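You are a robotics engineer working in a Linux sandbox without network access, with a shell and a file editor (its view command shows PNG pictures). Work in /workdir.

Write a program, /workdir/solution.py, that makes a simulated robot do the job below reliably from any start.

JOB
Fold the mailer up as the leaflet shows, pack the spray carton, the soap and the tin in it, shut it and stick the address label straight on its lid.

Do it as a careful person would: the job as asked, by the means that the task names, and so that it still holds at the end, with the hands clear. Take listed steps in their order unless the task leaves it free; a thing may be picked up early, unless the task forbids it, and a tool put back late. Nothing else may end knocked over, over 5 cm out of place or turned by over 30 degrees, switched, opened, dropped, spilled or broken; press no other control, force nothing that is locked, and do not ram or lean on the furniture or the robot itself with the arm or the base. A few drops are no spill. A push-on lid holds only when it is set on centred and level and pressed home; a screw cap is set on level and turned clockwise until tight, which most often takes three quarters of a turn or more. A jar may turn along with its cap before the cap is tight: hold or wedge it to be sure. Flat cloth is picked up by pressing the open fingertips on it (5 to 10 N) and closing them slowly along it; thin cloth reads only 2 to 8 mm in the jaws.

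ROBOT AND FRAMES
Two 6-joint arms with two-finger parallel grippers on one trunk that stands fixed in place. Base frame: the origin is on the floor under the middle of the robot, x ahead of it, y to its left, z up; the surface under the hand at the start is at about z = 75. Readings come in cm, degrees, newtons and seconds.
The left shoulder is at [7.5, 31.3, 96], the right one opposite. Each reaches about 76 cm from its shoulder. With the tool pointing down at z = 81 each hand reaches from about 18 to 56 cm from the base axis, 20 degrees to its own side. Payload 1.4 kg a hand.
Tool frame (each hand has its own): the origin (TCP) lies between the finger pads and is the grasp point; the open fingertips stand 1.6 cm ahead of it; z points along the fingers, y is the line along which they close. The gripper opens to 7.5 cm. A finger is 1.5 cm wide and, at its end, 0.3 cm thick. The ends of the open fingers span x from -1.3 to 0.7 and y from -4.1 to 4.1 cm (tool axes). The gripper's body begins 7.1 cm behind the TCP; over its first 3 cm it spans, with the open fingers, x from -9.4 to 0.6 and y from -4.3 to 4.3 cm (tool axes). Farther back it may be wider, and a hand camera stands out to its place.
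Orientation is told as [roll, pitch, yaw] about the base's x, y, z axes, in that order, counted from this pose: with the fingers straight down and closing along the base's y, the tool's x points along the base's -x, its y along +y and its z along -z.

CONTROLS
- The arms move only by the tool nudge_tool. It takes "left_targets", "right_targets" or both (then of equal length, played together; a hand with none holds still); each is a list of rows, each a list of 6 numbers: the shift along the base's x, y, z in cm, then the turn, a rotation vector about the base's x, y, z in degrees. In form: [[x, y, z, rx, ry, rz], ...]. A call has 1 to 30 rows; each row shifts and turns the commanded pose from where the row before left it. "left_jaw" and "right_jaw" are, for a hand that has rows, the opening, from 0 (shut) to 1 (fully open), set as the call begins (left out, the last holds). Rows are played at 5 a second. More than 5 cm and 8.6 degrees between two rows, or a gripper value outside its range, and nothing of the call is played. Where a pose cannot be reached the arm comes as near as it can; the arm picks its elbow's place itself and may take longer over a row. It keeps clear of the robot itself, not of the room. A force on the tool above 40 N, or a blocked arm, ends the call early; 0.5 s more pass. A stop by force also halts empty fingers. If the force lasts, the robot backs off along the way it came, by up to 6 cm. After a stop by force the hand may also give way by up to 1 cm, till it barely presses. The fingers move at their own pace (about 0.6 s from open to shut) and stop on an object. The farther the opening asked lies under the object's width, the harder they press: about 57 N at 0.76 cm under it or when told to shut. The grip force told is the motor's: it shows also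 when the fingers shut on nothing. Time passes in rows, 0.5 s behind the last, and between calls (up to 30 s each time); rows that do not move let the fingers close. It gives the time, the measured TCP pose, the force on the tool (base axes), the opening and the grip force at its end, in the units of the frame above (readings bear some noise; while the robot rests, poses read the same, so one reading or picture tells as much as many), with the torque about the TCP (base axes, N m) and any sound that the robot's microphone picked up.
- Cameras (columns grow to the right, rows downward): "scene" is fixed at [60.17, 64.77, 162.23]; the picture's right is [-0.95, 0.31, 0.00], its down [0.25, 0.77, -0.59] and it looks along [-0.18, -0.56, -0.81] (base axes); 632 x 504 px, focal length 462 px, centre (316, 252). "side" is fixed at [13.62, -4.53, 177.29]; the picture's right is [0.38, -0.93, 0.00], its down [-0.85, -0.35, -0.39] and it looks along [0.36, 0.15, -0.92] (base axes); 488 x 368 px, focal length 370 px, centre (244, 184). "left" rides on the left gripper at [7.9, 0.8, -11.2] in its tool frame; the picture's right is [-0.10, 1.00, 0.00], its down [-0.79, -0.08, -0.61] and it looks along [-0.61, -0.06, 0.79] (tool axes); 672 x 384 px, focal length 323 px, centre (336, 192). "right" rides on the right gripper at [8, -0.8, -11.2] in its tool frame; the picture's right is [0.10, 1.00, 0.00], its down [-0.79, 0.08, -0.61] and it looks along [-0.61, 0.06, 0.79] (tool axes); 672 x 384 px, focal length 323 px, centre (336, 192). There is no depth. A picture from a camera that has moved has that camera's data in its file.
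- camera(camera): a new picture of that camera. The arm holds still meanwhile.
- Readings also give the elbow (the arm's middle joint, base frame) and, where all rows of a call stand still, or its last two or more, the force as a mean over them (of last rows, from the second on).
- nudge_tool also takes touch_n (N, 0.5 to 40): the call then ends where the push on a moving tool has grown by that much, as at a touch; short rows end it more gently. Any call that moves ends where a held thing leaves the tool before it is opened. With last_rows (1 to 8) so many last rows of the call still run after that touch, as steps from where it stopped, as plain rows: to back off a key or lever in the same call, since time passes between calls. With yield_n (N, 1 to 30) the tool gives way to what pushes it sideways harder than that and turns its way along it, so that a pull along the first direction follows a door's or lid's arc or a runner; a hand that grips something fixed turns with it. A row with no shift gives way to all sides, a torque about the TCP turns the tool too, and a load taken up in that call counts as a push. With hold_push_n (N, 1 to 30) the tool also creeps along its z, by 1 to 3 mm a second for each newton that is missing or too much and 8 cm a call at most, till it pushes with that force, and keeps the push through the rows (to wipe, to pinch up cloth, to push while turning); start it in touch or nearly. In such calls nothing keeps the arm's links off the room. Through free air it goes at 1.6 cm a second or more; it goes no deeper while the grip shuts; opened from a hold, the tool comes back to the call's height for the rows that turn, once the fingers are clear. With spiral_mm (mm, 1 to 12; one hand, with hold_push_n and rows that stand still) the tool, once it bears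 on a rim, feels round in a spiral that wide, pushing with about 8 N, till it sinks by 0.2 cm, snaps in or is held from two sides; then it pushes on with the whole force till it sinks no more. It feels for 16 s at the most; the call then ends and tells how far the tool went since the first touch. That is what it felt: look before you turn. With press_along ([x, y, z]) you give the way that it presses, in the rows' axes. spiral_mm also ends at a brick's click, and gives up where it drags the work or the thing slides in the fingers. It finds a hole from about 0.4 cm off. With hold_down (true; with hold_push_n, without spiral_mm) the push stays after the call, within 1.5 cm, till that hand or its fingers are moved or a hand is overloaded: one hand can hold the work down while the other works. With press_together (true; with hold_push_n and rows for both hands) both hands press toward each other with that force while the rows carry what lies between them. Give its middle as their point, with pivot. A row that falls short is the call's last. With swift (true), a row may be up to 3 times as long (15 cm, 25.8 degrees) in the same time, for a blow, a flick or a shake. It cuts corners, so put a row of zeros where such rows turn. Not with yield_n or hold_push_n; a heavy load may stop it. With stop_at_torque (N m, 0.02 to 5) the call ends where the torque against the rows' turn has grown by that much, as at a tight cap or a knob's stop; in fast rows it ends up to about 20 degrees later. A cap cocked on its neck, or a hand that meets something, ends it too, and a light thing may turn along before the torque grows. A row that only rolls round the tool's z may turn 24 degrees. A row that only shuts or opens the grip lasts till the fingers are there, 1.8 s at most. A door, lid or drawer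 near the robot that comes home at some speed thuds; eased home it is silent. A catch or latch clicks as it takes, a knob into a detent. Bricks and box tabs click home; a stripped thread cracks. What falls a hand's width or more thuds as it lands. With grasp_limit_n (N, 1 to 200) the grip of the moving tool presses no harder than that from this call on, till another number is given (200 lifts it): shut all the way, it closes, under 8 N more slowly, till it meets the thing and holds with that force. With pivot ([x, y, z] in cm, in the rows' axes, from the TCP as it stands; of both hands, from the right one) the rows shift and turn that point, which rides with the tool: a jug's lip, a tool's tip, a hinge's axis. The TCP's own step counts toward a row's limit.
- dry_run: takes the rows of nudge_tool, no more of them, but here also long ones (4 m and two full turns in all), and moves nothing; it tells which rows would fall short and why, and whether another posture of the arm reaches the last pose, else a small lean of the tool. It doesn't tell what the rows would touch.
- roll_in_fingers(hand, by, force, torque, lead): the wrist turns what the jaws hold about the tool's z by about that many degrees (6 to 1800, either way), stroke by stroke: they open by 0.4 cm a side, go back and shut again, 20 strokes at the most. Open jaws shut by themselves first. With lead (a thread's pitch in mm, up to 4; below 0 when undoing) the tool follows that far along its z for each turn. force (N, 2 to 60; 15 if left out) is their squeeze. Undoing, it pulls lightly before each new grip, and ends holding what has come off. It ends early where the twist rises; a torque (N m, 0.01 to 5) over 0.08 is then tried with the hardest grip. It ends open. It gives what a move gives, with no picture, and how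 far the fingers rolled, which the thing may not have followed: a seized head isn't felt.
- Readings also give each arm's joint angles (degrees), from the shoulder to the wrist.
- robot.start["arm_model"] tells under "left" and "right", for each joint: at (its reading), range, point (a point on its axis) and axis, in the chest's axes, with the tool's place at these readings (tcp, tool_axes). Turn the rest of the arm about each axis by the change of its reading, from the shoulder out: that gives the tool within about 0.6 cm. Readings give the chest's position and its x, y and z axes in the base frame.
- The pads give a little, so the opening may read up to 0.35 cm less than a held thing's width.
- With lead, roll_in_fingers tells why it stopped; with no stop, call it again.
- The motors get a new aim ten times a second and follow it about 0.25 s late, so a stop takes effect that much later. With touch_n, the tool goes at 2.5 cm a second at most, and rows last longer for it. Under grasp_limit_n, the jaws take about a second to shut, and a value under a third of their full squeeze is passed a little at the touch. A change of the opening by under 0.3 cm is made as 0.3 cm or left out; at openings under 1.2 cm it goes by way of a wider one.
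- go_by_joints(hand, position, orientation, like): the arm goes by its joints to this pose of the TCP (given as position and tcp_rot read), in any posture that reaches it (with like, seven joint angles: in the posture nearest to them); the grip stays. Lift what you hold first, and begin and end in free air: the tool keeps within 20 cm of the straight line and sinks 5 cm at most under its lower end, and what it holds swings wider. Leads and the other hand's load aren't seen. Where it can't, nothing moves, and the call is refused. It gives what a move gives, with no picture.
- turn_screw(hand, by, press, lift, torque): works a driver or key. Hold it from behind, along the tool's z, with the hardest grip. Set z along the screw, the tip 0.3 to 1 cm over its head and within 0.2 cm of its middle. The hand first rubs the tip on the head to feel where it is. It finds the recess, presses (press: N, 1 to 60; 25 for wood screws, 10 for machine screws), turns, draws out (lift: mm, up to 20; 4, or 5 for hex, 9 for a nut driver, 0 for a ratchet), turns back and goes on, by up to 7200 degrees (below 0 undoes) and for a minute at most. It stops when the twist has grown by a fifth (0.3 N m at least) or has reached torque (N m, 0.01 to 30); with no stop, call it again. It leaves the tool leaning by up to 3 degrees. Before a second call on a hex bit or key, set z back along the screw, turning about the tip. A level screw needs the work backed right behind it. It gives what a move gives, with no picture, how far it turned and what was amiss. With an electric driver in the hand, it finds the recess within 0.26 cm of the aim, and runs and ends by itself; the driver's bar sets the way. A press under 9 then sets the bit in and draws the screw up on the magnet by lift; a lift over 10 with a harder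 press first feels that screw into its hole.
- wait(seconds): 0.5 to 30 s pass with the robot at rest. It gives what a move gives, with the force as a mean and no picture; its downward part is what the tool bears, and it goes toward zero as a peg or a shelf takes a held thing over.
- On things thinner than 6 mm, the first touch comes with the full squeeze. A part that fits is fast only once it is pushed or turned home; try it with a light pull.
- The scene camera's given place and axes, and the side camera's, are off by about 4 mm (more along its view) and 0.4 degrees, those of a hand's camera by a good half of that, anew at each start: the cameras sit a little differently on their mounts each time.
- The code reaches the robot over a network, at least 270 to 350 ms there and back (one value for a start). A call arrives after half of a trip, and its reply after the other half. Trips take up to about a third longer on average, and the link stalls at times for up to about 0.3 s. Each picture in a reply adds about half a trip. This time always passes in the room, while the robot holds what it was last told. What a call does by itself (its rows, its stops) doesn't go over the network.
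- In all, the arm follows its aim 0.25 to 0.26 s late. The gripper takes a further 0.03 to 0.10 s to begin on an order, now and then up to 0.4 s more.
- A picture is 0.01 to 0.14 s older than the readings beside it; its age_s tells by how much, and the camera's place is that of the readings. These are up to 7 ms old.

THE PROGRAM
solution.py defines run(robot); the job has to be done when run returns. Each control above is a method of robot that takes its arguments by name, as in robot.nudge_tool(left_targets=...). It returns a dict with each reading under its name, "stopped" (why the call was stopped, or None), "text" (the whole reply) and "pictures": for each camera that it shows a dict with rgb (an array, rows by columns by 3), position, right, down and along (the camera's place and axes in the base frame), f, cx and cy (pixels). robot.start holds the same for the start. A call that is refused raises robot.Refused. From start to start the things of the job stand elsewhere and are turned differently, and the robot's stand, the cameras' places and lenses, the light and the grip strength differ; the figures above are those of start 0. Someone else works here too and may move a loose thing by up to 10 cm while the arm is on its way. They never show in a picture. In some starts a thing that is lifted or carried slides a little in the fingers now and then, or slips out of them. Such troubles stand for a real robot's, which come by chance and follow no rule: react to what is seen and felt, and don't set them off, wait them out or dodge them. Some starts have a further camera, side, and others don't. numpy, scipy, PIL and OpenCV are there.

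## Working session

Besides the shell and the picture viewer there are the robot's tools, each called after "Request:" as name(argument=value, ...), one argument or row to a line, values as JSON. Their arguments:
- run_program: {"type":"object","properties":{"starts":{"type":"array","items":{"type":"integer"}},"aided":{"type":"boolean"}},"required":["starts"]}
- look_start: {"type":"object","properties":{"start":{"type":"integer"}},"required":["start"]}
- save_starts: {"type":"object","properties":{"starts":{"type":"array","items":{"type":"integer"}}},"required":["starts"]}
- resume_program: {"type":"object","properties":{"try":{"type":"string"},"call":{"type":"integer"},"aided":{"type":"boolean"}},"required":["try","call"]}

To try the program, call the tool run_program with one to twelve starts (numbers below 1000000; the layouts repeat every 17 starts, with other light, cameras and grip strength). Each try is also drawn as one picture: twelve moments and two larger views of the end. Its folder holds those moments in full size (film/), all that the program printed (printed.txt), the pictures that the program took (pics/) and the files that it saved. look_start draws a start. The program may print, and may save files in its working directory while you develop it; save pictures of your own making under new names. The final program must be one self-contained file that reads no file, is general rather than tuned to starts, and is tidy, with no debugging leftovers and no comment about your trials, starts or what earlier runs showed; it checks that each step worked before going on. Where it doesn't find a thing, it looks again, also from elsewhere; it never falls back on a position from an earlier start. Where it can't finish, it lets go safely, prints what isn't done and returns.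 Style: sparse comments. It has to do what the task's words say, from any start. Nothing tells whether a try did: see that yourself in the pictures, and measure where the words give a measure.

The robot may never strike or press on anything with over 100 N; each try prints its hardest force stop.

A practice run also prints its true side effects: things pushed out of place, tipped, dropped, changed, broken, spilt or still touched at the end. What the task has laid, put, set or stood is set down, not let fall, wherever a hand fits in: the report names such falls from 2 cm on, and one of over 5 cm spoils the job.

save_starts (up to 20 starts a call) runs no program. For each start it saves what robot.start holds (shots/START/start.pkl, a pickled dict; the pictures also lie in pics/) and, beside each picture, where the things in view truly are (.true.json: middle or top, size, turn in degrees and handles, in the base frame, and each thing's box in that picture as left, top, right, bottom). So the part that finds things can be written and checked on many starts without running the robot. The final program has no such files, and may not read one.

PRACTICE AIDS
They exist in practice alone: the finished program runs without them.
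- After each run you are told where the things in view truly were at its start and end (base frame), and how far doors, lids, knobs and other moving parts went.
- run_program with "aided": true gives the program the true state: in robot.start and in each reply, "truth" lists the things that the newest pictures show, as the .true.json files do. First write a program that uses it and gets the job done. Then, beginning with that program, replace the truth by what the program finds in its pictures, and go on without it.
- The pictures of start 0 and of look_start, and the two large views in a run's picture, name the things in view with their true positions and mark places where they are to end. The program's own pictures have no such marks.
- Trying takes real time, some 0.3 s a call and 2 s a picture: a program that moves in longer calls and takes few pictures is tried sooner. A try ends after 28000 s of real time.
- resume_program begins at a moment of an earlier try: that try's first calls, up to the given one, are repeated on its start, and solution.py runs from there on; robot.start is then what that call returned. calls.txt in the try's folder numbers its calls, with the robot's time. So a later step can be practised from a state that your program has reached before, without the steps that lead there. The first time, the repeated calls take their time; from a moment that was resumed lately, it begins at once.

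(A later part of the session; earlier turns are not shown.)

```bash
cd /workdir; cat dev/src/e_fold.py
```

```text
def torque(angle,length):
    """What it takes to bend a fresh crease, in N cm."""
    return .03*length*min(angle,13+.43*(angle-13))

class Flap:
    """Poses for raising a flat panel with the outer finger, which pushes on its cut edge and then on its underside."""
    GAP=5
    def __init__(s,u,v,depth): s.side,s.hinge,s.depth=int(np.sign(v)),vec(u,v,.15),depth
    def at(s,angle,radius,tilt=8,along=0,across=0,lift=0,down=0):
        out=s.side*Y; Q,T=spin(s.side*X,angle),spin(s.side*X,-tilt)
        return s.hinge+Q@(out*radius+(lift-.15)*Z)-T@out*s.GAP/2,T@tool(0,6),Q@(across*Z-along*out)-down*Z

def on_front(side,inward,v,radius=4.3,push=(0,0),out=30):
    """A pose with the jaws across the front wall while that leans out a little."""
    return vec(-5.64,side*v,.15)+spin(Y,-11)@vec(inward,0,radius),tool(-90*side,11,-out*side),vec(push[0],push[1]*side,0)
def on_back_ear(side,wall,du,down=0,back=0):
    R=tool(0,du)
    return vec(5.64,9.4*side,.15)+spin(Y,-wall)@vec(4.4,0,3.2)-R[:,2]*back,R,-down*Z
def on_back_ears(*way): return {h:[on_back_ear(side,*point) for point in way] for side,h in HAND.items()}
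def on_inner_wall(outer,top,inner,along):
    """The v and z of a point on the outer face of the inner side wall."""
    def way(angle): return vec(cosd(angle),sind(angle))
    return vec(9.83,.15)+6.9*way(outer)+.68*way(outer+top)+along*way(outer+top+inner)+.2*way(outer+top+inner-90)
def astride(side,z,down=0,out=0): return vec(3,9.5*side,z),tool(0,45),vec(0,out*side,-down)

class Folder(Arranger):
    """Makes the open box out of the flat mailer."""
    def pick_edge(s,flap):
        """Catch a flat panel's cut edge on a fingertip, by friction."""
        h,r=HAND[flap.side],flap.depth
        for _ in range(4):
            s.hover(h,flap.at(0,r+1.1,lift=8),jaw=flap.GAP); s.locate(hands=[h])
            s.hover(h,flap.at(0,r+1.1,lift=3),flap.at(0,r+1.1,lift=1.2))
            s.go(h,flap.at(0,r+1.1,down=4),flap.at(0,r-.2,along=3.5,down=4),flap.at(0,r,along=8.5,down=4),step=.5,still=1)
            s.go(h,flap.at(0,r,along=8.5,down=2),flap.at(0,r,along=8.5),flap.at(8,r,along=8.5,across=1),step=.2)
            if s.lag(h)[1]*flap.side>-2.2: return
            s.go(h,flap.at(0,r,lift=2.5))
    def raise_flaps(s,side):
        """Bend up the end of a side panel, so that a finger fits under it later, and fold the back ear."""
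        h,other=HAND[side],HAND[-side]; inner,top,ear=('inner',side),('top',side),('back ear',side)
        def raised(): return s.mailer[inner]+s.mailer[top]>12
        for _ in range(4):
            if raised() and s.mailer[ear]>72: return
            s.press(other,vec(7,-3.5*side,.3),tool(0,20,30*side),20)
            if not raised():
                flap=Flap(1,17.1*side,6.9); r=flap.depth; s.pick_edge(flap)
                s.go(h,*[flap.at(a,r,along=9,across=1.5) for a in (20,30,40,50,58)],step=.8)
                p,R,force=flap.at(62,r,along=9,across=1.5); s.go(h,(p-s.lag(h)*[0,1,1],R,force),step=.8)
                s.go(h,flap.at(45,r,along=2),flap.at(30,r+1),flap.at(35,r+3),step=1.5)
                s.mailer.pose.update({inner:20,top:5})
            if s.mailer[ear]<=72:
                flap=Flap(8.5,9.48*side,5.12); r=flap.depth
                if s.mailer[ear]<9:
                    s.pick_edge(flap); s.go(h,*[flap.at(a,r,along=9,across=1.5) for a in (18,28,38)],step=.6)
                    s.go(h,flap.at(25,r,along=3),flap.at(15,r+1),step=1)
                else: s.hover(h,flap.at(0,r+1.5,15,lift=9),flap.at(15,r+1),jaw=flap.GAP)
                s.go(h,flap.at(3,r+1.3,28),flap.at(0,r+.8,30,down=1),step=1)
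                s.go(h,flap.at(0,r-.6,30,2,down=1),flap.at(15,r-1,30,2,1),*[flap.at(a,3.8,30,1,torque(a,6.3)/3.8) for a in (30,45,65)],step=.7)
                over=[flap.at(a,3.8,np.interp(a,[90,150],[28,18]),0,torque(a,6.3)/3.8,-.15) for a in np.linspace(80,172,8)]
                s.go(h,*over,flap.at(176,3.8,18,0,12,-.15),step=1.2,still=3)
                s.go(h,*[flap.at(a,r,20) for a,r in ((172,3.8),(150,3.8),(120,4),(90,4.5),(80,8))],step=1.5)
            s.withdraw(other); s.park(); s.locate({inner:(0,20,36),ear:(0,90,102)})
        raise Failed('the flaps did not stay up')
    def crease_front(s):
        """Tip the mailer by a back ear, take the front wall from below, stand it up and crease it."""
        h,other,v='right','left',-5.5
        def finger(p,du,out,gap,force=ZERO):
            R=tool(90,du,out); return vec(*p)-R[:,1]*gap/2,R,force
        def wall(angle,radius,out,du,share,along=0):
            Q=spin(Y,angle); return finger(vec(-5.64,v,.15)+Q@vec(-radius,0,-.2),du,out,5,Q@vec(along*share,0,share*torque(angle,19)/radius))
        def tipped(angle): return on_back_ear(1,back-angle,26-angle)
        back=s.take_back_ears(26,1); s.go(other,*[tipped(a) for a in (7,14,21)],step=1,turn=3,still=1)
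        s.hover(h,finger((-12.9,v,13),5,15,7.5),finger((-12.9,v,8),15,15,7.5),jaw=7.5)
        s.go(h,finger((-12.8,v,4.7),20,15,7.5),finger((-10.9,v,3.8),20,15,7.5),step=1)
        s.play({h:[s.aim(h)],other:[tipped(21),tipped(11)]},jaw={h:0},step=.5,turn=2,grasp_limit_n=30)
        if not s.pinch(h,30): return False
        s.grip(other,3); s.withdraw(other,6)
        s.go(h,finger((-5.64,v,5.6),0,25,0),step=1,turn=4); s.go(h,finger((-5.64,v,3.2),0,25,0),step=1)
        s.locate({'front':88}); s.press(other,vec(1.5,5,.3),tool(-90,0,-30),18); s.locate()
        s.go(h,wall(85,3.6,28,3,.3),wall(80,5.9,30,12,.6,-3),jaw=5,brace=other,step=1)
        s.go(h,*[wall(a,5.7,30,10,1.1) for a in (90,105,118,127)],brace=other,step=1); s.wait(20)
        s.go(h,*[wall(a,5.7,30,10,share) for a,share in ((115,.7),(100,.3),(80,0))],on_front(-1,0,4.5),brace=other,step=1.5)
        return True
    def fold_front_ear(s,side):
        """Sweep a front ear round and pinch it flat on the wall, which the other hand holds."""
        h,other=HAND[side],HAND[-side]
        def finger(inward,v,gap=5.4,radius=4.3,push=(0,0)): return on_front(side,inward-gap/2,v,radius,push,34)
        s.hover(h,finger(-2.2,16,radius=11),jaw=5.4); s.locate({'front':79}); s.hover(h,finger(-2.2,13.5))
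        s.go(h,*[finger(n,v,push=F) for n,v,F in ((0,13.5,(.5,0)),(2,13.1,(1.5,-.5)),(3.3,11.9,(1.5,-1)),(3.4,10.2,(.5,-2)))],step=1,brace=other)
        s.go(h,finger(3.3,9.8,4.2,push=(0,-2)),finger(3.3,7.8,4.2,push=(0,-3)),jaw=4.2,step=.7,brace=other,grasp_limit_n=200)
        s.go(h,finger(.1,7,0),jaw=0,step=.3,brace=other,grasp_limit_n=30)
        if not s.pinch(h,30) or s.gap(h)<.42: return False
        s.bear_down(h,10); s.mailer.pose['front ear',side]=168; s.leave_front(-side)
        return True
    def leave_front(s,side):
        h=HAND[side]; v=abs(s.aim(h)[0][1])
        s.go(h,on_front(side,0,v),on_front(side,1,v),jaw=4.2,step=.4,grasp_limit_n=200)
        s.go(h,on_front(side,1,v+1,8.5),on_front(side,1,v+3,12))
    def fold_front(s):
        """Crease the front wall and fold both its ears, each hand holding the wall for the other."""
        s.locate({'front':(0,s.mailer['front'],90),**{('front ear',side):(0,s.mailer['front ear',side],115) for side in SIDES}})
        if s.mailer['front']>50: s.hover('right',on_front(-1,0,7,12),on_front(-1,-.4,4.5),jaw=5)
        elif not s.crease_front(): return False
        if not s.pinch('right',40): return False
        if s.aim('left')[0][2]<2: s.withdraw('left',10)
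        s.go('right',s.aim('right')); s.bear_down('right',10)
        if not (s.fold_front_ear(1) and s.fold_front_ear(-1)): return False
        s.locate({('front ear',1):103}); s.press('left',vec(1,5,.3),tool(-90,0,-30),18); s.leave_front(-1); s.withdraw('left',10); s.park()
        mailer=s.locate({'front':(30,68,90),**{('front ear',side):(0,103,115) for side in SIDES}})
        return mailer['front']>50 and min(mailer['front ear',side] for side in SIDES)>55
    def take_back_ears(s,du,*sides):
        """Pinch back ears, and tell the angle of the back wall."""
        def above(wall,du,back): return {HAND[side]:[on_back_ear(side,wall,du,0,back)] for side in sides}
        for _ in range(4):
            s.play(above(s.mailer['back'],du+10,8),jaw=4,step=3.5,turn=8,free=True); was=s.origin
            wall=s.locate(hands=[HAND[side] for side in sides])['back']
            if norm(s.origin-was)>2: continue
            s.play(above(wall,du+2,3),free=True); s.play(above(wall,du,0),step=1.5,free=True)
            if all([s.pinch(HAND[side]) for side in sides]): return wall
            s.play(above(wall,du,0),jaw=4,still=3)
        raise Failed('the back ears could not be taken')
    def leave_back_ear(s,side):
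        h=HAND[side]; s.go(h,s.aim(h),step=.7); s.grip(h,3.5); p,R=s.aim(h)
        s.go(h,p+vec(-2,0,5),(p+vec(-2,7*side,9),tool(0,20,-20*side)))
    def raise_back(s,goal,end):
        """Turn the back wall up by both its ears, stroke by stroke, and slide the mailer to a place meanwhile."""
        def stroke(last):
            s.play(on_back_ears(*[(a,du+a-wall,max(a-68,0)*.33) for a in np.linspace(wall,last,6)]),turn=5,still=1)
            return last,du+last-wall
        du=np.clip(s.mailer['back']-25,17,28); wall=s.take_back_ears(du,*SIDES)
        while wall<58 or du>wall-36:
            wall=stroke(max(wall,min(wall+39,62)))[0]; du=max(17,wall-38)
            for side,h in HAND.items():
                s.grip(h,2); s.go(h,on_back_ear(side,wall,du),turn=8,still=1); s.grip(h,0)
        wall,du=stroke(max(wall,72)); s.carry(goal,*SIDES); stroke(end); s.mailer.pose['back']=91
    def crease_back(s):
        s.raise_back((WORK_X,s.creasing[1]),96); s.wait(12)
        s.play(on_back_ears((85,47,4),(70,32,1),(58,22)),turn=5)
        s.play(on_back_ears((58,22)),jaw=3.5,still=2); s.play(on_back_ears((58,26,0,7))); s.park()
        return s.locate({'back':(0,52,90)})['back']>33
    def lay_bar(s):
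        """Stand the back wall up, lay the open left fingers on the ears and close them to draw the front wall up."""
        h,other='left','right'; roll=np.interp(s.rolling[1],[7,15],[2.6,0])
        def at(u,z,force=ZERO): return vec(u,4,z-.45),spin(Y,-roll*force[2]/18)@tool(90,0,-45),force
        def front_finger(): return s.tip(h)[0]-s.gap(h)/2
        s.raise_back(s.rolling,92); s.go(other,s.aim(other)); s.grip(other,2)
        s.go(other,(s.aim(other)[0]+vec(1,0,.9),tool(0,48)),still=1); s.grip(other,0); s.bear_down(other,14); s.leave_back_ear(1)
        s.go(h,(vec(-7,15,15),tool(0,20,-30)),jaw=7.5,step=3,turn=8); front=s.locate({'back':90})['front']
        corner,_,z=vec(-5.64,0,.15)+spin(Y,front)@vec(-6.56,0,2.6); gap=min(2.3-corner,7.5); u=corner+.5+gap/2
        s.hover(h,(vec(-5,10,14),tool(70,10,-35)),at(u,11),at(u,z+1.2),jaw=gap)
        s.go(h,at(u,z+.1),at(u,z-.2,vec(1,0,-7)),step=.4,still=1)
        travel=.117*max(88.5-front,1); goal=front_finger()+travel; push=1
        while goal-front_finger()>.2 and gap>4:
            stride=np.clip(goal-front_finger(),.35,.8); t=np.clip(1-(goal-front_finger()-stride)/travel,0,1)
            gap-=stride; u+=stride/2; push=np.clip(push-3*s.lag(h)[0],-2,4)
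            s.go(h,at(u,z+(6.7-z)*t,vec(push,0,-10-5*t)),jaw=gap,step=.4,still=1)
        s.go(h,at(u,6.7,vec(push-1,0,-18))); s.bar=*s.arms[h].goal,vec(min(push,0)-1,0,-18); s.leave_back_ear(-1); s.hold_bar()
    def hold_bar(s,**options):
        p,R,force=s.bar; s.go('left',(s.local(p),s.axes.T@R,force),**options)
    def bar_place(s): return s.world(s.tip('left'))[0]
    def shift_bar(s,goal):
        """Roll the barring hand a little at a time: the walls lean toward the finger that rises."""
        way=np.sign(goal-s.bar_place())
        for _ in range(10):
            p,R,force=s.bar; s.bar=p+.05*way*X,spin(Y,-.4*way)@R,force; s.hold_bar(still=1)
            if (goal-s.bar_place())*way<.08: break
    def right_bar(s):
        """Bring back the barred walls if they have toppled."""
        if s.bar and abs(drift:=s.bar_place()-s.barred)>.9: s.shift_bar(s.barred+.4*np.sign(drift))
    def lift_bar(s):
        p=s.aim('left')[0]; s.bar=None
        s.go('left',p,p+vec(-.3,0,1.5),p+vec(-4,0,4),(vec(-6,10,14),tool(70,10,-35)),(vec(-7,15,15),tool(0,20,-30)),step=3,turn=8)
    def bar_walls(s):
        """Hold front and back wall nearly upright with the left hand alone."""
        s.lay_bar(); s.go('right',(vec(-.5,-17,14),tool(90,5,15)),vec(-.5,-13,14),jaw=0,step=3,turn=8)
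        if s.ease_walls(): return True
        s.go('right',(vec(-5,-18,14),tool(0,25,20)),turn=8); s.press('right',vec(-2,-15,.3),tool(0,25,20),14)
        s.lift_bar(); s.wait(5); s.withdraw('right'); s.park(); s.locate({'front':(36,72,90),'back':(24,48,90)})
        return False
    def ease_walls(s):
        """Spread and shift the fingers till both walls lean out just enough for the side wall's top."""
        gap=s.gap('left')
        for slack in (2.4,2.7,3.1,3.1,3.1,3.1,3.1):
            mailer=s.locate({'front':(66,87,90),'back':(42,87,90)}); front,back=mailer['front'],mailer['back']; s.barred=s.bar_place()
            if min(front,back)<70: break
            if max(abs(front-87.3),abs(back-86.7))<slack: return True
            if abs(front+back-174)>abs(back-front+.6) and front<max(92,back+3):
                gap=np.clip(gap+(front+back-174)/8.2,3.6,7.2); s.hold_bar(jaw=gap,still=2,grasp_limit_n=200)
            else: s.shift_bar(s.bar_place()+.05*(back-front+.6))
        return 83.5<min(front,back) and max(front,back)<91
    def unbar(s):
        s.lift_bar(); s.locate(); s.go('right',astride(-1,s.tip('right')[2],2)); s.carry(s.packing,-1); s.bear_down('right',8); s.locate()
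    def roll_wall(s,side):
        """Lift a side panel, roll it over the ears and pinch it down till its tabs click into the base."""
        h=HAND[side]
        def finger(at,out,gap=0,push=(0,0),u=-.5,du=25):
            R=tool(0,du,-out*side); return vec(u,at[0]*side,at[1])+R[:,1]*side*gap/2,R,vec(0,push[0]*side,push[1])
        def under(angles,out,depth): return finger(on_inner_wall(*angles,6.6)+vec(.5,0)-depth*vec(sind(out-16),cosd(out-16)),out)
        s.hover(h,finger((26,9),30),finger((26,1.2),38),jaw=0)
        for angle in (32,38,44):
            s.go(h,finger((23.3,.7),38),under((0,8,angle),38,2.2),step=.8,still=1); s.go(h,under((3,11,42),38,4.8),step=1.2,still=1)
            if s.lag(h)[1]*side<2.2: break
            s.go(h,finger((26,1),38))
        else: raise Failed('the side panel could not be lifted')
        s.go(h,under((26,10,34),34,4.8),finger(on_inner_wall(45,10,33,2.2),27),finger(on_inner_wall(62,10,33,2.5),20),step=1.2)
        s.go(h,finger(on_inner_wall(74,11,36,2.9),20,7.5),jaw=7.5,step=.6,grasp_limit_n=200); s.right_bar()
        s.go(h,finger((7.2,9.6),18,7.5,(-1,-1)),finger((5.8,8.5),17,7.5,(-1,-2)),finger((4.8,7.1),15,7.5,(0,-2)),step=1)
        s.go(h,finger((4.6,5.5),8,5.8,(0,-2)),jaw=5.8,step=.5); s.go(h,finger((5.4,4.3),3,4.6,(0,-2)),jaw=4.6,step=.5)
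        s.go(h,finger((6.3,3.6),0,3.8,(0,-1),3,45),jaw=3.8,step=.8,turn=5)
        s.go(h,astride(side,3.2),jaw=0,step=.3,grasp_limit_n=7,still=3); s.grip(h,0,7)
    def seat_wall(s,side):
        """Squeeze the wall to draw its tabs over their slots, slacken the grip and push till they click."""
        h=HAND[side]; arm=s.arms[h]; s.heard=''
        creases={(name,side):90 for name in ('outer','top','inner','front ear','back ear')}; s.mailer.pose.update(creases)
        for attempt in range(12):
            s.right_bar(); s.go(h,astride(side,3.2))
            if s.bar and attempt in (2,4,7): s.ease_walls(); s.go(h,astride(side,3.2))
            if s.grip(h,0)>1: s.grip(h,2.4); s.go(h,astride(side,2.8)); s.grip(h,0)
            s.go(h,astride(side,3.2,0,3),jaw=0,grasp_limit_n=3,still=4)
            arm.contact=vec(.5,0,-8.7); s.go(h,astride(side,2,5,3),astride(side,2,19,3),step=.4,still=3)
            clicked='click' in s.heard
            if clicked: s.grip(h,1.3); s.go(h,astride(side,2,21),jaw=1.3,still=1)
            else: s.go(h,astride(side,2,5)); s.grip(h,2.4); s.go(h,astride(side,2,10,-2),astride(side,2,19,-3),step=.4,still=2)
            s.go(h,astride(side,2.2,8),jaw=2.4); arm.contact=ZERO
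            if clicked: break
        s.grip(h,0,30)
        if 'click' not in s.heard: raise Failed('the tabs did not click home')
        s.mailer.pose.update(creases,front=87,back=87); s.firm|={*creases,'front','back'}
    def carry(s,goal,*sides):
        """Slide the mailer to a place with the hands that hold it."""
        shift,turn=s.local(vec(*goal,TABLE)),-s.mailer['yaw']; ways={}
        for h in map(HAND.get,sides):
            (p,R),force=s.aim(h),s.axes.T@s.arms[h].force; push=-.5*force[2]*unit(rz(turn)@p+shift-p)
            ways[h]=[(rz(turn*t)@p+shift*t,rz(turn*t)@R,force+push) for t in np.linspace(0,1,5)]
            ways[h]+=[ways[h][-1]]*2+[(*ways[h][-1][:2],force)]
        s.play(ways,step=.8,turn=3,still=1); s.adopt(s.mailer.posed(dict(x=goal[0],y=goal[1],yaw=0)))
    def leave_walls(s,goal=None):
        s.play({h:[(s.tip(h),tool(0,45),-2*Z)] for h in s.arms}); s.carry(goal or s.packing,*SIDES); s.play({h:[s.aim(h)] for h in s.arms},jaw=2.6,still=2,grasp_limit_n=200)
        s.play({h:[s.aim(h)[0]+vec(-2,0,3),(s.aim(h)[0]+vec(-4,0,8),tool(0,35)),(vec(-5,14*side,13),tool(0,20))] for side,h in HAND.items()})
        s.park(); s.locate()
    def place_box(s,goal):
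        """Take the open box by its side walls and slide it to a place, unless it stands there."""
        for _ in range(3):
            if norm(s.origin[:2]-goal)<1.5 and abs(s.mailer['yaw'])<4: return
            s.play({h:[(vec(-4,12*side,12),tool(0,30))] for side,h in HAND.items()},jaw=4.5,step=3.5,turn=8,free=True); s.locate()
            s.play({h:[(vec(-1.5,9.5*side,9),tool(0,45)),vec(1,9.5*side,4.5)] for side,h in HAND.items()},step=1.5,free=True)
            for h in s.arms: s.grip(h,0,25)
            s.leave_walls(goal)
        raise Failed('the box would not slide')
```

```bash
cd /workdir; awk '/== insist bar_walls/{f=1} f' runs/133_start317/o.txt | cut -c1-220 | head -150
```

```text
== insist bar_walls call 224 t 412 | front=72 lbear=91 lfear=104 rfear=103 @41.2,6.2,0
#225 L115 l [ 2.4  9.4 12.4] e [ 0.2 -0.1 -0.1] F [ 3 -1  1] g 4.0 | 
#225 L115 r [ 2.4 -9.4 12.4] e [-0.2 -0.  -0.2] F [-3 -4  0] g 3.91 | 
  @228 L116 at [41.7  6.6  0.5] err [0.5 0.4 0.5] 776 0.93 rfear:79/103 lfear:98/104
#229 L118 l [5.3 9.4 8.3] e [-0.2  0.1 -0.4] F [-6  3  0] g 4.0 | 
#229 L118 r [ 5.3 -9.4  8.3] e [ 0.1 -0.3 -0.2] F [-5 -4 -1] g 3.91 | 
#230 L118 l [6.5 9.4 5.5] e [-0.   0.2 -0.2] F [-5  3  0] g 4.0 | 
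#230 L118 r [ 6.5 -9.4  5.5] e [ 0.  -0.  -0.1] F [-5 -3  0] g 3.91 | 
#231 grip l 0.21 51.0 @=(41.2, 6.4, 1, 0) lbear=89 lfear=103
#232 grip r 0.21 51.1 @=(41.2, 6.3, 1, 0) rbear=89
#233 L128 l [4.9 9.4 5.5] e [ 0.3 -0.1  0.5] F [ 3 -1 -1] g 0.21 | @=(41.3, 6.4, 0, 4) back=58 lbear=91 rbear=90
#233 L128 r [ 4.9 -9.4  5.5] e [0.1 0.3 0.6] F [4 2 0] g 0.21 | 
#234 grip l 2.0 0.0 
#235 L134 l [4.9 9.4 5.5] e [-0.  -0.1 -0. ] F [-4  2  1] g 2.0 | 
#236 grip l 0.21 51.0 lbear=90
#237 grip r 2.0 0.2 rbear=89
#238 L134 r [ 4.9 -9.4  5.5] e [-0.  -0.  -0.1] F [-5 -3  0] g 2.0 | 
#239 grip r 0.21 51.2 @=(41.3, 6.3, 0, 4) rbear=90
#240 L128 l [4.  9.4 5.3] e [-0.1 -0.1  0.1] F [3 0 0] g 0.21 | @=(41.0, 6.3, 0, 5)
#240 L128 r [ 4.  -9.4  5.3] e [-0.1  0.2  0.1] F [ 4  3 -1] g 0.21 | 
#241 L236 l [ 3.9 17.7  5.3] e [-0.5  0.2 -0.2] F [ 1  1 -2] g 0.21 | @=(40.4, 15.0, 0, 3) rout=1
#241 L236 r [ 3.7 -1.1  5.3] e [-0.4  0.7 -0.2] F [-2 -3  0] g 0.21 | 
#242 L128 l [2.3 9.4 4.4] e [-1.2 -0.  -1.1] F [1 1 4] g 0.21 | @=(39.5, 14.6, 2, 0) lbear=88 rout=0
#242 L128 r [ 2.3 -9.4  4.4] e [-0.6  0.2 -0.8] F [3 4 4] g 0.21 | 
#243 L146 r [ 2.3 -9.4  4.4] e [-0.6  0.3 -0.7] F [ 2  2 -3] g 0.21 | 
#244 grip r 2.0 0.1 
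#245 L147 r [ 3.3 -9.4  5.3] e [0.2 0.2 0.4] F [-3 -4  1] g 2.0 | back=90
#246 grip r 0.21 50.6 @=(39.5, 14.5, 2, 0) rbear=92
#247 L147 r [ 3.3 -9.4  5.3] e [-0.   0.2  0. ] F [ 0  0 14] g 0.21 | 
#248 L123 l [2.3 9.4 4.4] e [-1.3 -0.  -1.1] F [ 0  1 -2] g 0.21 | 
#249 grip l 3.52 0.0 
#250 L124 l [ 0.3 16.4 13.4] e [-0.2 -0.2  0. ] F [-5 -3 -1] g 3.52 | lid=-2 rbear=91
#251 L148 l [-7. 15. 15.] e [ 0.3 -0.   0.5] F [4 0 1] g 7.5 | 
  @254 L148 at [39.9 15.   1.5] err [ 0.4  0.5 -0.5] 458 0.91 rfear:87/103 lfear:97/103
#255 L150 l [-1.   4.   7.9] e [-0.  -0.3  0.2] F [-3  0  2] g 7.5 | 
#256 L151 l [-1.   4.   6.5] e [ 0.1 -0.3  0.3] F [-1 -1 11] g 7.5 | back=91 front=71 lfear=107
#257 L156 l [-0.6  4.   6.5] e [-0.3 -0.1  0.1] F [-2 -1 14] g 6.69 | front=75
#258 L156 l [-0.2  4.   6.4] e [-0.5 -0.2  0.1] F [-2  0 16] g 5.84 | front=80 lfear=106
#259 L156 l [0.2 4.  6.3] e [-0.6 -0.1  0.1] F [-9 -1 18] g 5.06 | front=86 lfear=104
#260 L156 l [0.4 4.  6.2] e [-0.6 -0.1  0.1] F [-9  0 19] g 4.67 | @=(39.6, 14.5, 2, 0) front=88 lfear=103
#261 L157 l [0.4 4.  6.2] e [-0.7 -0.1  0. ] F [-6  0 21] g 4.67 | 
#262 L123 r [ 4.6 -9.5  5.3] e [0.2 0.3 0.3] F [-4 -6  0] g 0.21 | @=(39.6, 14.5, 1, 0) back=90 front=89
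#263 grip r 3.52 0.0 
#264 L124 r [  2.6 -16.5  14.3] e [0.3 0.  0.4] F [-5 -2 -1] g 3.52 | lbear=89
#265 L159 l [0.4 4.  6.2] e [-0.7  0.   0.1] F [-1  2 21] g 4.69 | front=88
#266 L175 r [ -0.5 -13.   14. ] e [0.  0.2 0. ] F [-5 -4 -3] g 0.0 | 
  @269 L176 at [40.1 15.1  1.7] err [0.5 0.6 0.7] 399 0.9 rfear:86/103 lfear:97/103 | F 89.1/88.5 B 89.1/90.4
   !! upset relay
#270 L177 r [ -5. -18.  14.] e [0.4 0.2 0.7] F [4 3 0] g 0.0 | 
#271 L177 r [ -2.  -15.    1.7] e [0.  0.1 0.1] F [-4 -2  2] g 0.0 | front=89
#272 L177 r [ -2.  -15.    0.3] e [ 0.  -0.1 -0.1] F [-1 -2 15] g 0.0 | front=88
#273 L172 l [-7. 15. 15.] e [0.4 0.1 0.5] F [3 1 0] g 4.76 | back=46 front=81
#275 L178 r [ -5.8 -17.8   8. ] e [ 0.5 -0.   0.6] F [ 2  3 -1] g 0.0 | @=(39.6, 14.6, 1, 0) lbear=92
#276 L95 l [-5.4 22.2 18. ] e [-0.  -0.2  0.1] F [-4  0 -1] g 4.76 | 
#276 L95 r [ -6.6 -21.8  18. ] e [ 0.1 -0.3  0. ] F [-3 -2 -2] g 0.0 | 
  @279 L178 at [40.1 15.   1.5] err [0.5 0.4 0.5] 1154 0.95 rfear:86/103 lfear:98/103 front:75/81 | F 75.3/80.7 B 45.9/46.1
== let go call 279 | front=81 lid=-2 @39.6,14.6,1
#280 L100 l [-5.4 22.3 18. ] e [-0.  -0.1  0.1] F [-3  0 -1] g 4.76 | 
#281 grip l 7.45 0.1 
#282 L100 r [ -6.6 -21.7  18. ] e [ 0.3 -0.1 -0. ] F [-3 -3 -1] g 0.0 | 
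#283 grip r 3.5 0.1 
#284 L95 l [-5.4 22.2 18. ] e [ 0.  -0.   0.1] F [0 1 0] g 7.45 | 
#284 L95 r [ -6.6 -21.8  18. ] e [ 0.2 -0.   0.1] F [2 2 1] g 3.5 | 
  @287 L107 at [40.1 15.1  1.6] err [0.5 0.5 0.6] 1186 0.96 rfear:85/103 front:73/81 | F 73.3/80.7 B 46.0/46.1
#288 L115 l [ 2.3  9.4 12.4] e [0.2 0.2 0.2] F [1 0 2] g 3.96 | 
#288 L115 r [ 2.3 -9.4 12.4] e [-0.1  0.6 -0.1] F [-4 -6  0] g 4.0 | 
  @291 L116 at [40.1 15.   1.6] err [0.5 0.4 0.6] 820 0.96 rfear:85/103 front:68/81 | F 68.3/80.7 B 46.0/46.1
#292 L118 l [5.2 9.4 8.3] e [-0.2  0.1 -0.3] F [-4  1  1] g 3.96 | 
#292 L118 r [ 5.2 -9.4  8.3] e [ 0.  -0.4 -0.1] F [-2 -2  0] g 4.0 | 
#293 L118 l [6.4 9.4 5.5] e [ 0.1  0.2 -0.1] F [-3  0  0] g 3.96 | 
#293 L118 r [ 6.4 -9.4  5.5] e [-0.3 -0.1 -0.1] F [-5 -4  1] g 4.0 | 
#294 grip l 0.21 51.5 @=(39.7, 14.8, 2, 0) lbear=90
#295 grip r 0.21 50.4 @=(39.7, 14.6, 2, 0) lbear=89 rbear=90
#296 L128 l [4.9 9.4 5.5] e [ 0.5 -0.2  0.6] F [ 2 -1 -1] g 0.21 | @=(39.7, 14.6, 2, 3) back=59 lbear=91
#296 L128 r [ 4.9 -9.4  5.5] e [0.1 0.2 0.5] F [6 5 0] g 0.21 | 
#297 grip l 2.0 0.1 @=(39.7, 14.7, 2, 3)
#298 L134 l [4.9 9.4 5.5] e [-0.2 -0.1 -0.1] F [-4  1  1] g 2.0 | 
#299 grip l 0.21 51.1 lbear=90
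#300 grip r 2.0 0.1 
#301 L134 r [ 4.9 -9.4  5.5] e [ 0.1 -0.   0.2] F [-5 -4  0] g 2.0 | back=58
#302 grip r 0.21 50.9 @=(39.7, 14.6, 2, 3) back=59 lbear=89
#303 L128 l [4.  9.4 5.3] e [-0.3 -0.2 -0. ] F [5 0 0] g 0.21 | @=(39.4, 14.6, 2, 4) lbear=90
#303 L128 r [ 4.  -9.4  5.3] e [-0.1  0.1  0.2] F [3 3 0] g 0.21 | 
#304 L236 l [5.6 9.2 5.3] e [-0.3 -0.3 -0.4] F [-3  0  0] g 0.21 | @=(40.8, 14.3, 0, 2) lbear=89 rbear=91
#304 L236 r [ 5.1 -9.6  5.3] e [ 0.   0.  -0.2] F [-2 -2  1] g 0.21 | 
#305 L128 l [2.3 9.4 4.4] e [-0.9 -0.3 -0.9] F [ 0  0 11] g 0.21 | @=(40.0, 14.4, 1, 1) rbear=90
#305 L128 r [ 2.3 -9.4  4.4] e [-0.4  0.  -0.5] F [4 3 4] g 0.21 | 
#306 L146 r [ 2.3 -9.4  4.4] e [-0.4  0.  -0.4] F [ 0 -2 -3] g 0.21 | @=(39.9, 14.4, 1, 1)
#307 grip r 2.0 0.0 
#308 L147 r [ 3.3 -9.4  5.3] e [0.3 0.  0.3] F [-6 -5  0] g 2.0 | back=89
#309 grip r 0.21 51.3 
#310 L147 r [ 3.3 -9.4  5.3] e [-0. -0.  0.] F [-2 -2 14] g 0.21 | lfear=104
#311 L123 l [2.3 9.4 4.4] e [-0.8 -0.4 -0.8] F [1 1 1] g 0.21 | lbear=90 rbear=91
#312 grip l 3.52 0.1 @=(39.9, 14.4, 1, 0) back=90
#313 L124 l [ 0.3 16.4 13.4] e [-0.2 -0.3  0. ] F [-4 -2 -1] g 3.52 | front=80 lid=-1
#314 L148 l [-7. 15. 15.] e [ 0.2 -0.1  0.3] F [2 0 0] g 7.5 | 
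  @317 L148 at [40.3 14.8  0.6] err [ 0.4  0.4 -0.4] 552 0.97 rfear:86/103 lfear:98/104 front:68/80 | F 67.7/80.2 B 88.9/89.9
#318 L150 l [-1.5  4.   8. ] e [ 0.2 -0.3  0. ] F [2 2 1] g 7.5 | 
#319 L151 l [-1.5  4.   6.6] e [-0.8 -0.1 -0.3] F [-3  1 10] g 7.5 | front=72
#320 L156 l [-1.1  4.   6.6] e [-1.2 -0.1 -0.5] F [-7 -1 13] g 6.72 | front=76 lfear=103
#321 L156 l [-0.7  4.   6.5] e [-1.3  0.  -0.4] F [-5 -1 13] g 5.93 | front=81 lfear=102
#322 L156 l [-0.3  4.   6.4] e [-0.6  0.1 -0.1] F [-3  0 16] g 5.17 | front=92
#323 L157 l [-0.3  4.   6.3] e [-0.7 -0.  -0.1] F [ 1  0 21] g 5.17 | 
#324 L123 r [ 4.4 -9.3  5.3] e [0.1 0.1 0.2] F [-3 -3  2] g 0.21 | 
#325 grip r 3.52 0.1 back=84
#326 L124 r [  2.4 -16.3  14.3] e [0.2 0.1 0.2] F [-6 -3 -1] g 3.52 | 
#327 L159 l [-0.3  4.   6.3] e [-1.2  0.1 -0.1] F [ 1  1 23] g 5.17 | back=81 front=88 lid=0
#328 L175 r [ -0.5 -13.   14. ] e [-0.   0.3  0.1] F [-5 -4 -2] g 0.0 | back=45 front=63 lfear=106
  @331 L184 at [40.4 14.8  0.8] err [ 0.5  0.4 -0.2] 567 0.89 rfear:86/103 lfear:101/106
#332 L177 r [ -5. -18.  14.] e [0.5 0.3 0.8] F [0 1 0] g 0.0 | rtop=3
#333 L177 r [ -2.  -15.    1.7] e [-0.3  0.5  0.1] F [-2 -2  2] g 0.0 | 
#334 L177 r [ -2.  -15.    0.3] e [-0.  -0.2 -0.2] F [-1 -1 16] g 0.0 | 
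   !! 335 ['stopped in row 6 (left hand): the held thing left the tool; the commanded pose is now the measured one']
#336 L172 l [-7. 15. 15.] e [ 0.6  0.2 -0.1] F [5 1 1] g 5.11 | @=(40.0, 14.5, 1, 0) back=44 front=81 lfear=104
#338 L178 r [ -5.8 -17.8   8. ] e [ 0.1 -0.5 -0.3] F [3 3 0] g 0.0 | 
#339 L95 l [-5.7 22.1 18. ] e [ 0.1  0.1 -0.6] F [-6 -2 -1] g 5.11 | 
#339 L95 r [ -6.3 -21.9  18. ] e [-0.3 -0.8 -0.8] F [-3 -1 -2] g 0.0 | 
  @342 L178 at [40.5 14.9  1. ] err [0.5 0.4 0. ] 1118 0.96 rfear:86/103 front:75/81 | F 74.9/80.7 B 44.7/44.5
== let go call 342 | back=44 lbear=90 lid=0 @40.0,14.5,1
#343 L100 l [-5.7 22.  18. ] e [ 0.1  0.1 -0.4] F [-2  1  0] g 5.11 | 
#344 grip l 7.5 0.1 
#345 L100 r [ -6.5 -22.   18. ] e [-0.1 -0.5 -0.5] F [-1  0 -1] g 0.0 | 
#346 grip r 3.5 0.1 
#347 L95 l [-5.6 22.1 18. ] e [-0.   0.3 -0.4] F [-3  0 -2] g 7.5 | 
#347 L95 r [ -6.4 -21.9  18. ] e [-0.1 -0.5 -0.4] F [-2 -3 -1] g 3.5 | 
  @350 L107 at [40.4 15.   1.1] err [0.4 0.5 0.1] 1154 0.96 rfear:86/103 front:73/81 | F 72.8/80.7 B 45.0/44.5
#351 L115 l [ 2.5  9.4 12.5] e [ 0.4 -0.3  0.2] F [-1  2  1] g 4.0 | 
#351 L115 r [ 2.5 -9.4 12.5] e [-0.2  0.2 -0.1] F [-5 -7 -1] g 4.0 | 
  @354 L116 at [40.5 14.9  1. ] err [0.5 0.4 0. ] 820 0.91 rfear:86/103 front:67/81 | F 67.4/80.7 B 44.9/44.5
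#355 L118 l [5.4 9.4 8.3] e [-0.2  0.1 -0.3] F [-6  1  1] g 4.0 | 
#355 L118 r [ 5.4 -9.4  8.3] e [-0.  -0.6 -0.2] F [-9 -9  0] g 4.0 | 
#356 L118 l [6.5 9.4 5.5] e [-0.1  0.1 -0. ] F [-4  1  0] g 4.0 | 
#356 L118 r [ 6.5 -9.4  5.5] e [-0.2 -0.2  0. ] F [-4 -3  0] g 4.0 | 
#357 grip l 0.21 51.1 @=(40.1, 14.6, 1, 0) lfear=103
#358 grip r 0.21 51.0 @=(40.1, 14.4, 1, 0) lbear=89 rbear=90
#359 L128 l [4.9 9.4 5.5] e [0.4 0.1 0.4] F [ 3  1 -1] g 0.21 | @=(40.4, 14.7, 1, 3) back=59 lbear=91
#359 L128 r [ 4.9 -9.4  5.5] e [0.1 0.4 0.5] F [2 0 0] g 0.21 | 
#360 grip l 2.0 0.0 
#361 L134 l [4.9 9.4 5.5] e [-0.   0.1 -0.1] F [-6  2  1] g 2.0 | 
#362 grip l 0.21 51.0 @=(40.3, 14.7, 1, 3) lbear=90
#363 grip r 2.0 0.0 @=(40.4, 14.7, 1, 3)
#364 L134 r [ 4.9 -9.4  5.5] e [0.1 0.1 0. ] F [-3 -1 -2] g 2.0 | @=(40.3, 14.7, 1, 3)
#365 grip r 0.23 50.6 rbear=89
#366 L128 l [4.  9.4 5.3] e [-0.2 -0.  -0.1] F [ 3  0 -1] g 0.21 | @=(39.9, 14.7, 0, 4) lbear=91
#366 L128 r [ 4.  -9.4  5.3] e [-0.2  0.3  0.1] F [2 0 0] g 0.21 | 
#367 L236 l [5.1 9.4 5.3] e [-0.3 -0.1 -0.3] F [-2 -1  0] g 0.21 | @=(41.0, 14.6, 0, 2) lbear=89 rbear=90
#367 L236 r [ 4.8 -9.4  5.3] e [-0.1  0.2 -0.3] F [-2 -3  0] g 0.21 | 
#368 L128 l [2.3 9.4 4.4] e [-0.8 -0.1 -0.8] F [ 0  0 12] g 0.21 | @=(40.1, 14.6, 0, 2) lbear=90 lfear=104
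#368 L128 r [ 2.3 -9.4  4.4] e [-0.5  0.1 -0.4] F [1 0 6] g 0.23 | 
#369 L146 r [ 2.3 -9.4  4.4] e [-0.6  0.2 -0.3] F [-1 -3  0] g 0.23 | 
```

```bash
cd /workdir; cat solution.py | head -80; cat dev/src/h_job.py
```

```text
import sys; sys.path.insert(0,'/workdir/dev'); import h
M=h.M; _seat=M.Folder.seat_wall; _ease=M.Folder.ease_walls
def seat_wall(g,side):
    if g.bar and g.upset: g.hold_bar(jaw=min(g.gap('left')+1.5,7.5),still=2,grasp_limit_n=200); g.robot.say('   !! upset')
    _seat(g,side)
def ease_walls(g):
    if g.spoil: g.spoil=False; g.locate({'front':(66,87,90),'back':(42,87,90)}); g.robot.say('   !! upset relay'); return False
    return _ease(g)
M.Folder.seat_wall=seat_wall; M.Folder.ease_walls=ease_walls
def run(robot):
    k=int(robot.start['pictures']['scene']['rgb'].sum())
    M.Folder.upset=k%7<5; M.Folder.spoil=k%5<2
    h.drive(robot,stop='unbar',blind=k%2==0)
class Job(Labeller):
    def steps(s):
        """What is to be done, in order: each part of the job with its steps and their arguments."""
        return [('finding the things',[(s.survey,)]),
                ('making room',[(s.clear_table,),(s.drag,)]),
                ('creasing the mailer',[(s.raise_flaps,1),(s.raise_flaps,-1),(s.insist,s.crease_back),(s.insist,s.fold_front)]),
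                ('rolling in the side walls',[(s.insist,s.bar_walls),(s.roll_wall,-1),(s.seat_wall,-1),(s.unbar,),(s.roll_wall,1),(s.seat_wall,1),(s.leave_walls,)]),
                *[(f'packing the {kind.name}',[(s.pack,kind)]) for kind in GOODS],
                ('shutting the lid',[(s.place_box,SHUTTING),(s.insist,s.fold_wings),(s.insist,s.crease_tuck),(s.insist,s.shut)]),
                ('sticking the label on',[(s.take_label,),(s.stick_label,)])]

def run(robot):
    job=Job(robot); parts=job.steps()
    try:
        while parts:
            for step,*arguments in parts[0][1]: step(*arguments)
            parts.pop(0)
        print('The mailer is folded, packed, shut and labelled.')
    except Exception as trouble:
        print(f'Stopped: {trouble}. Not done: {", ".join(name for name,_ in parts)}.')
        with contextlib.suppress(Exception): job.let_go()
```

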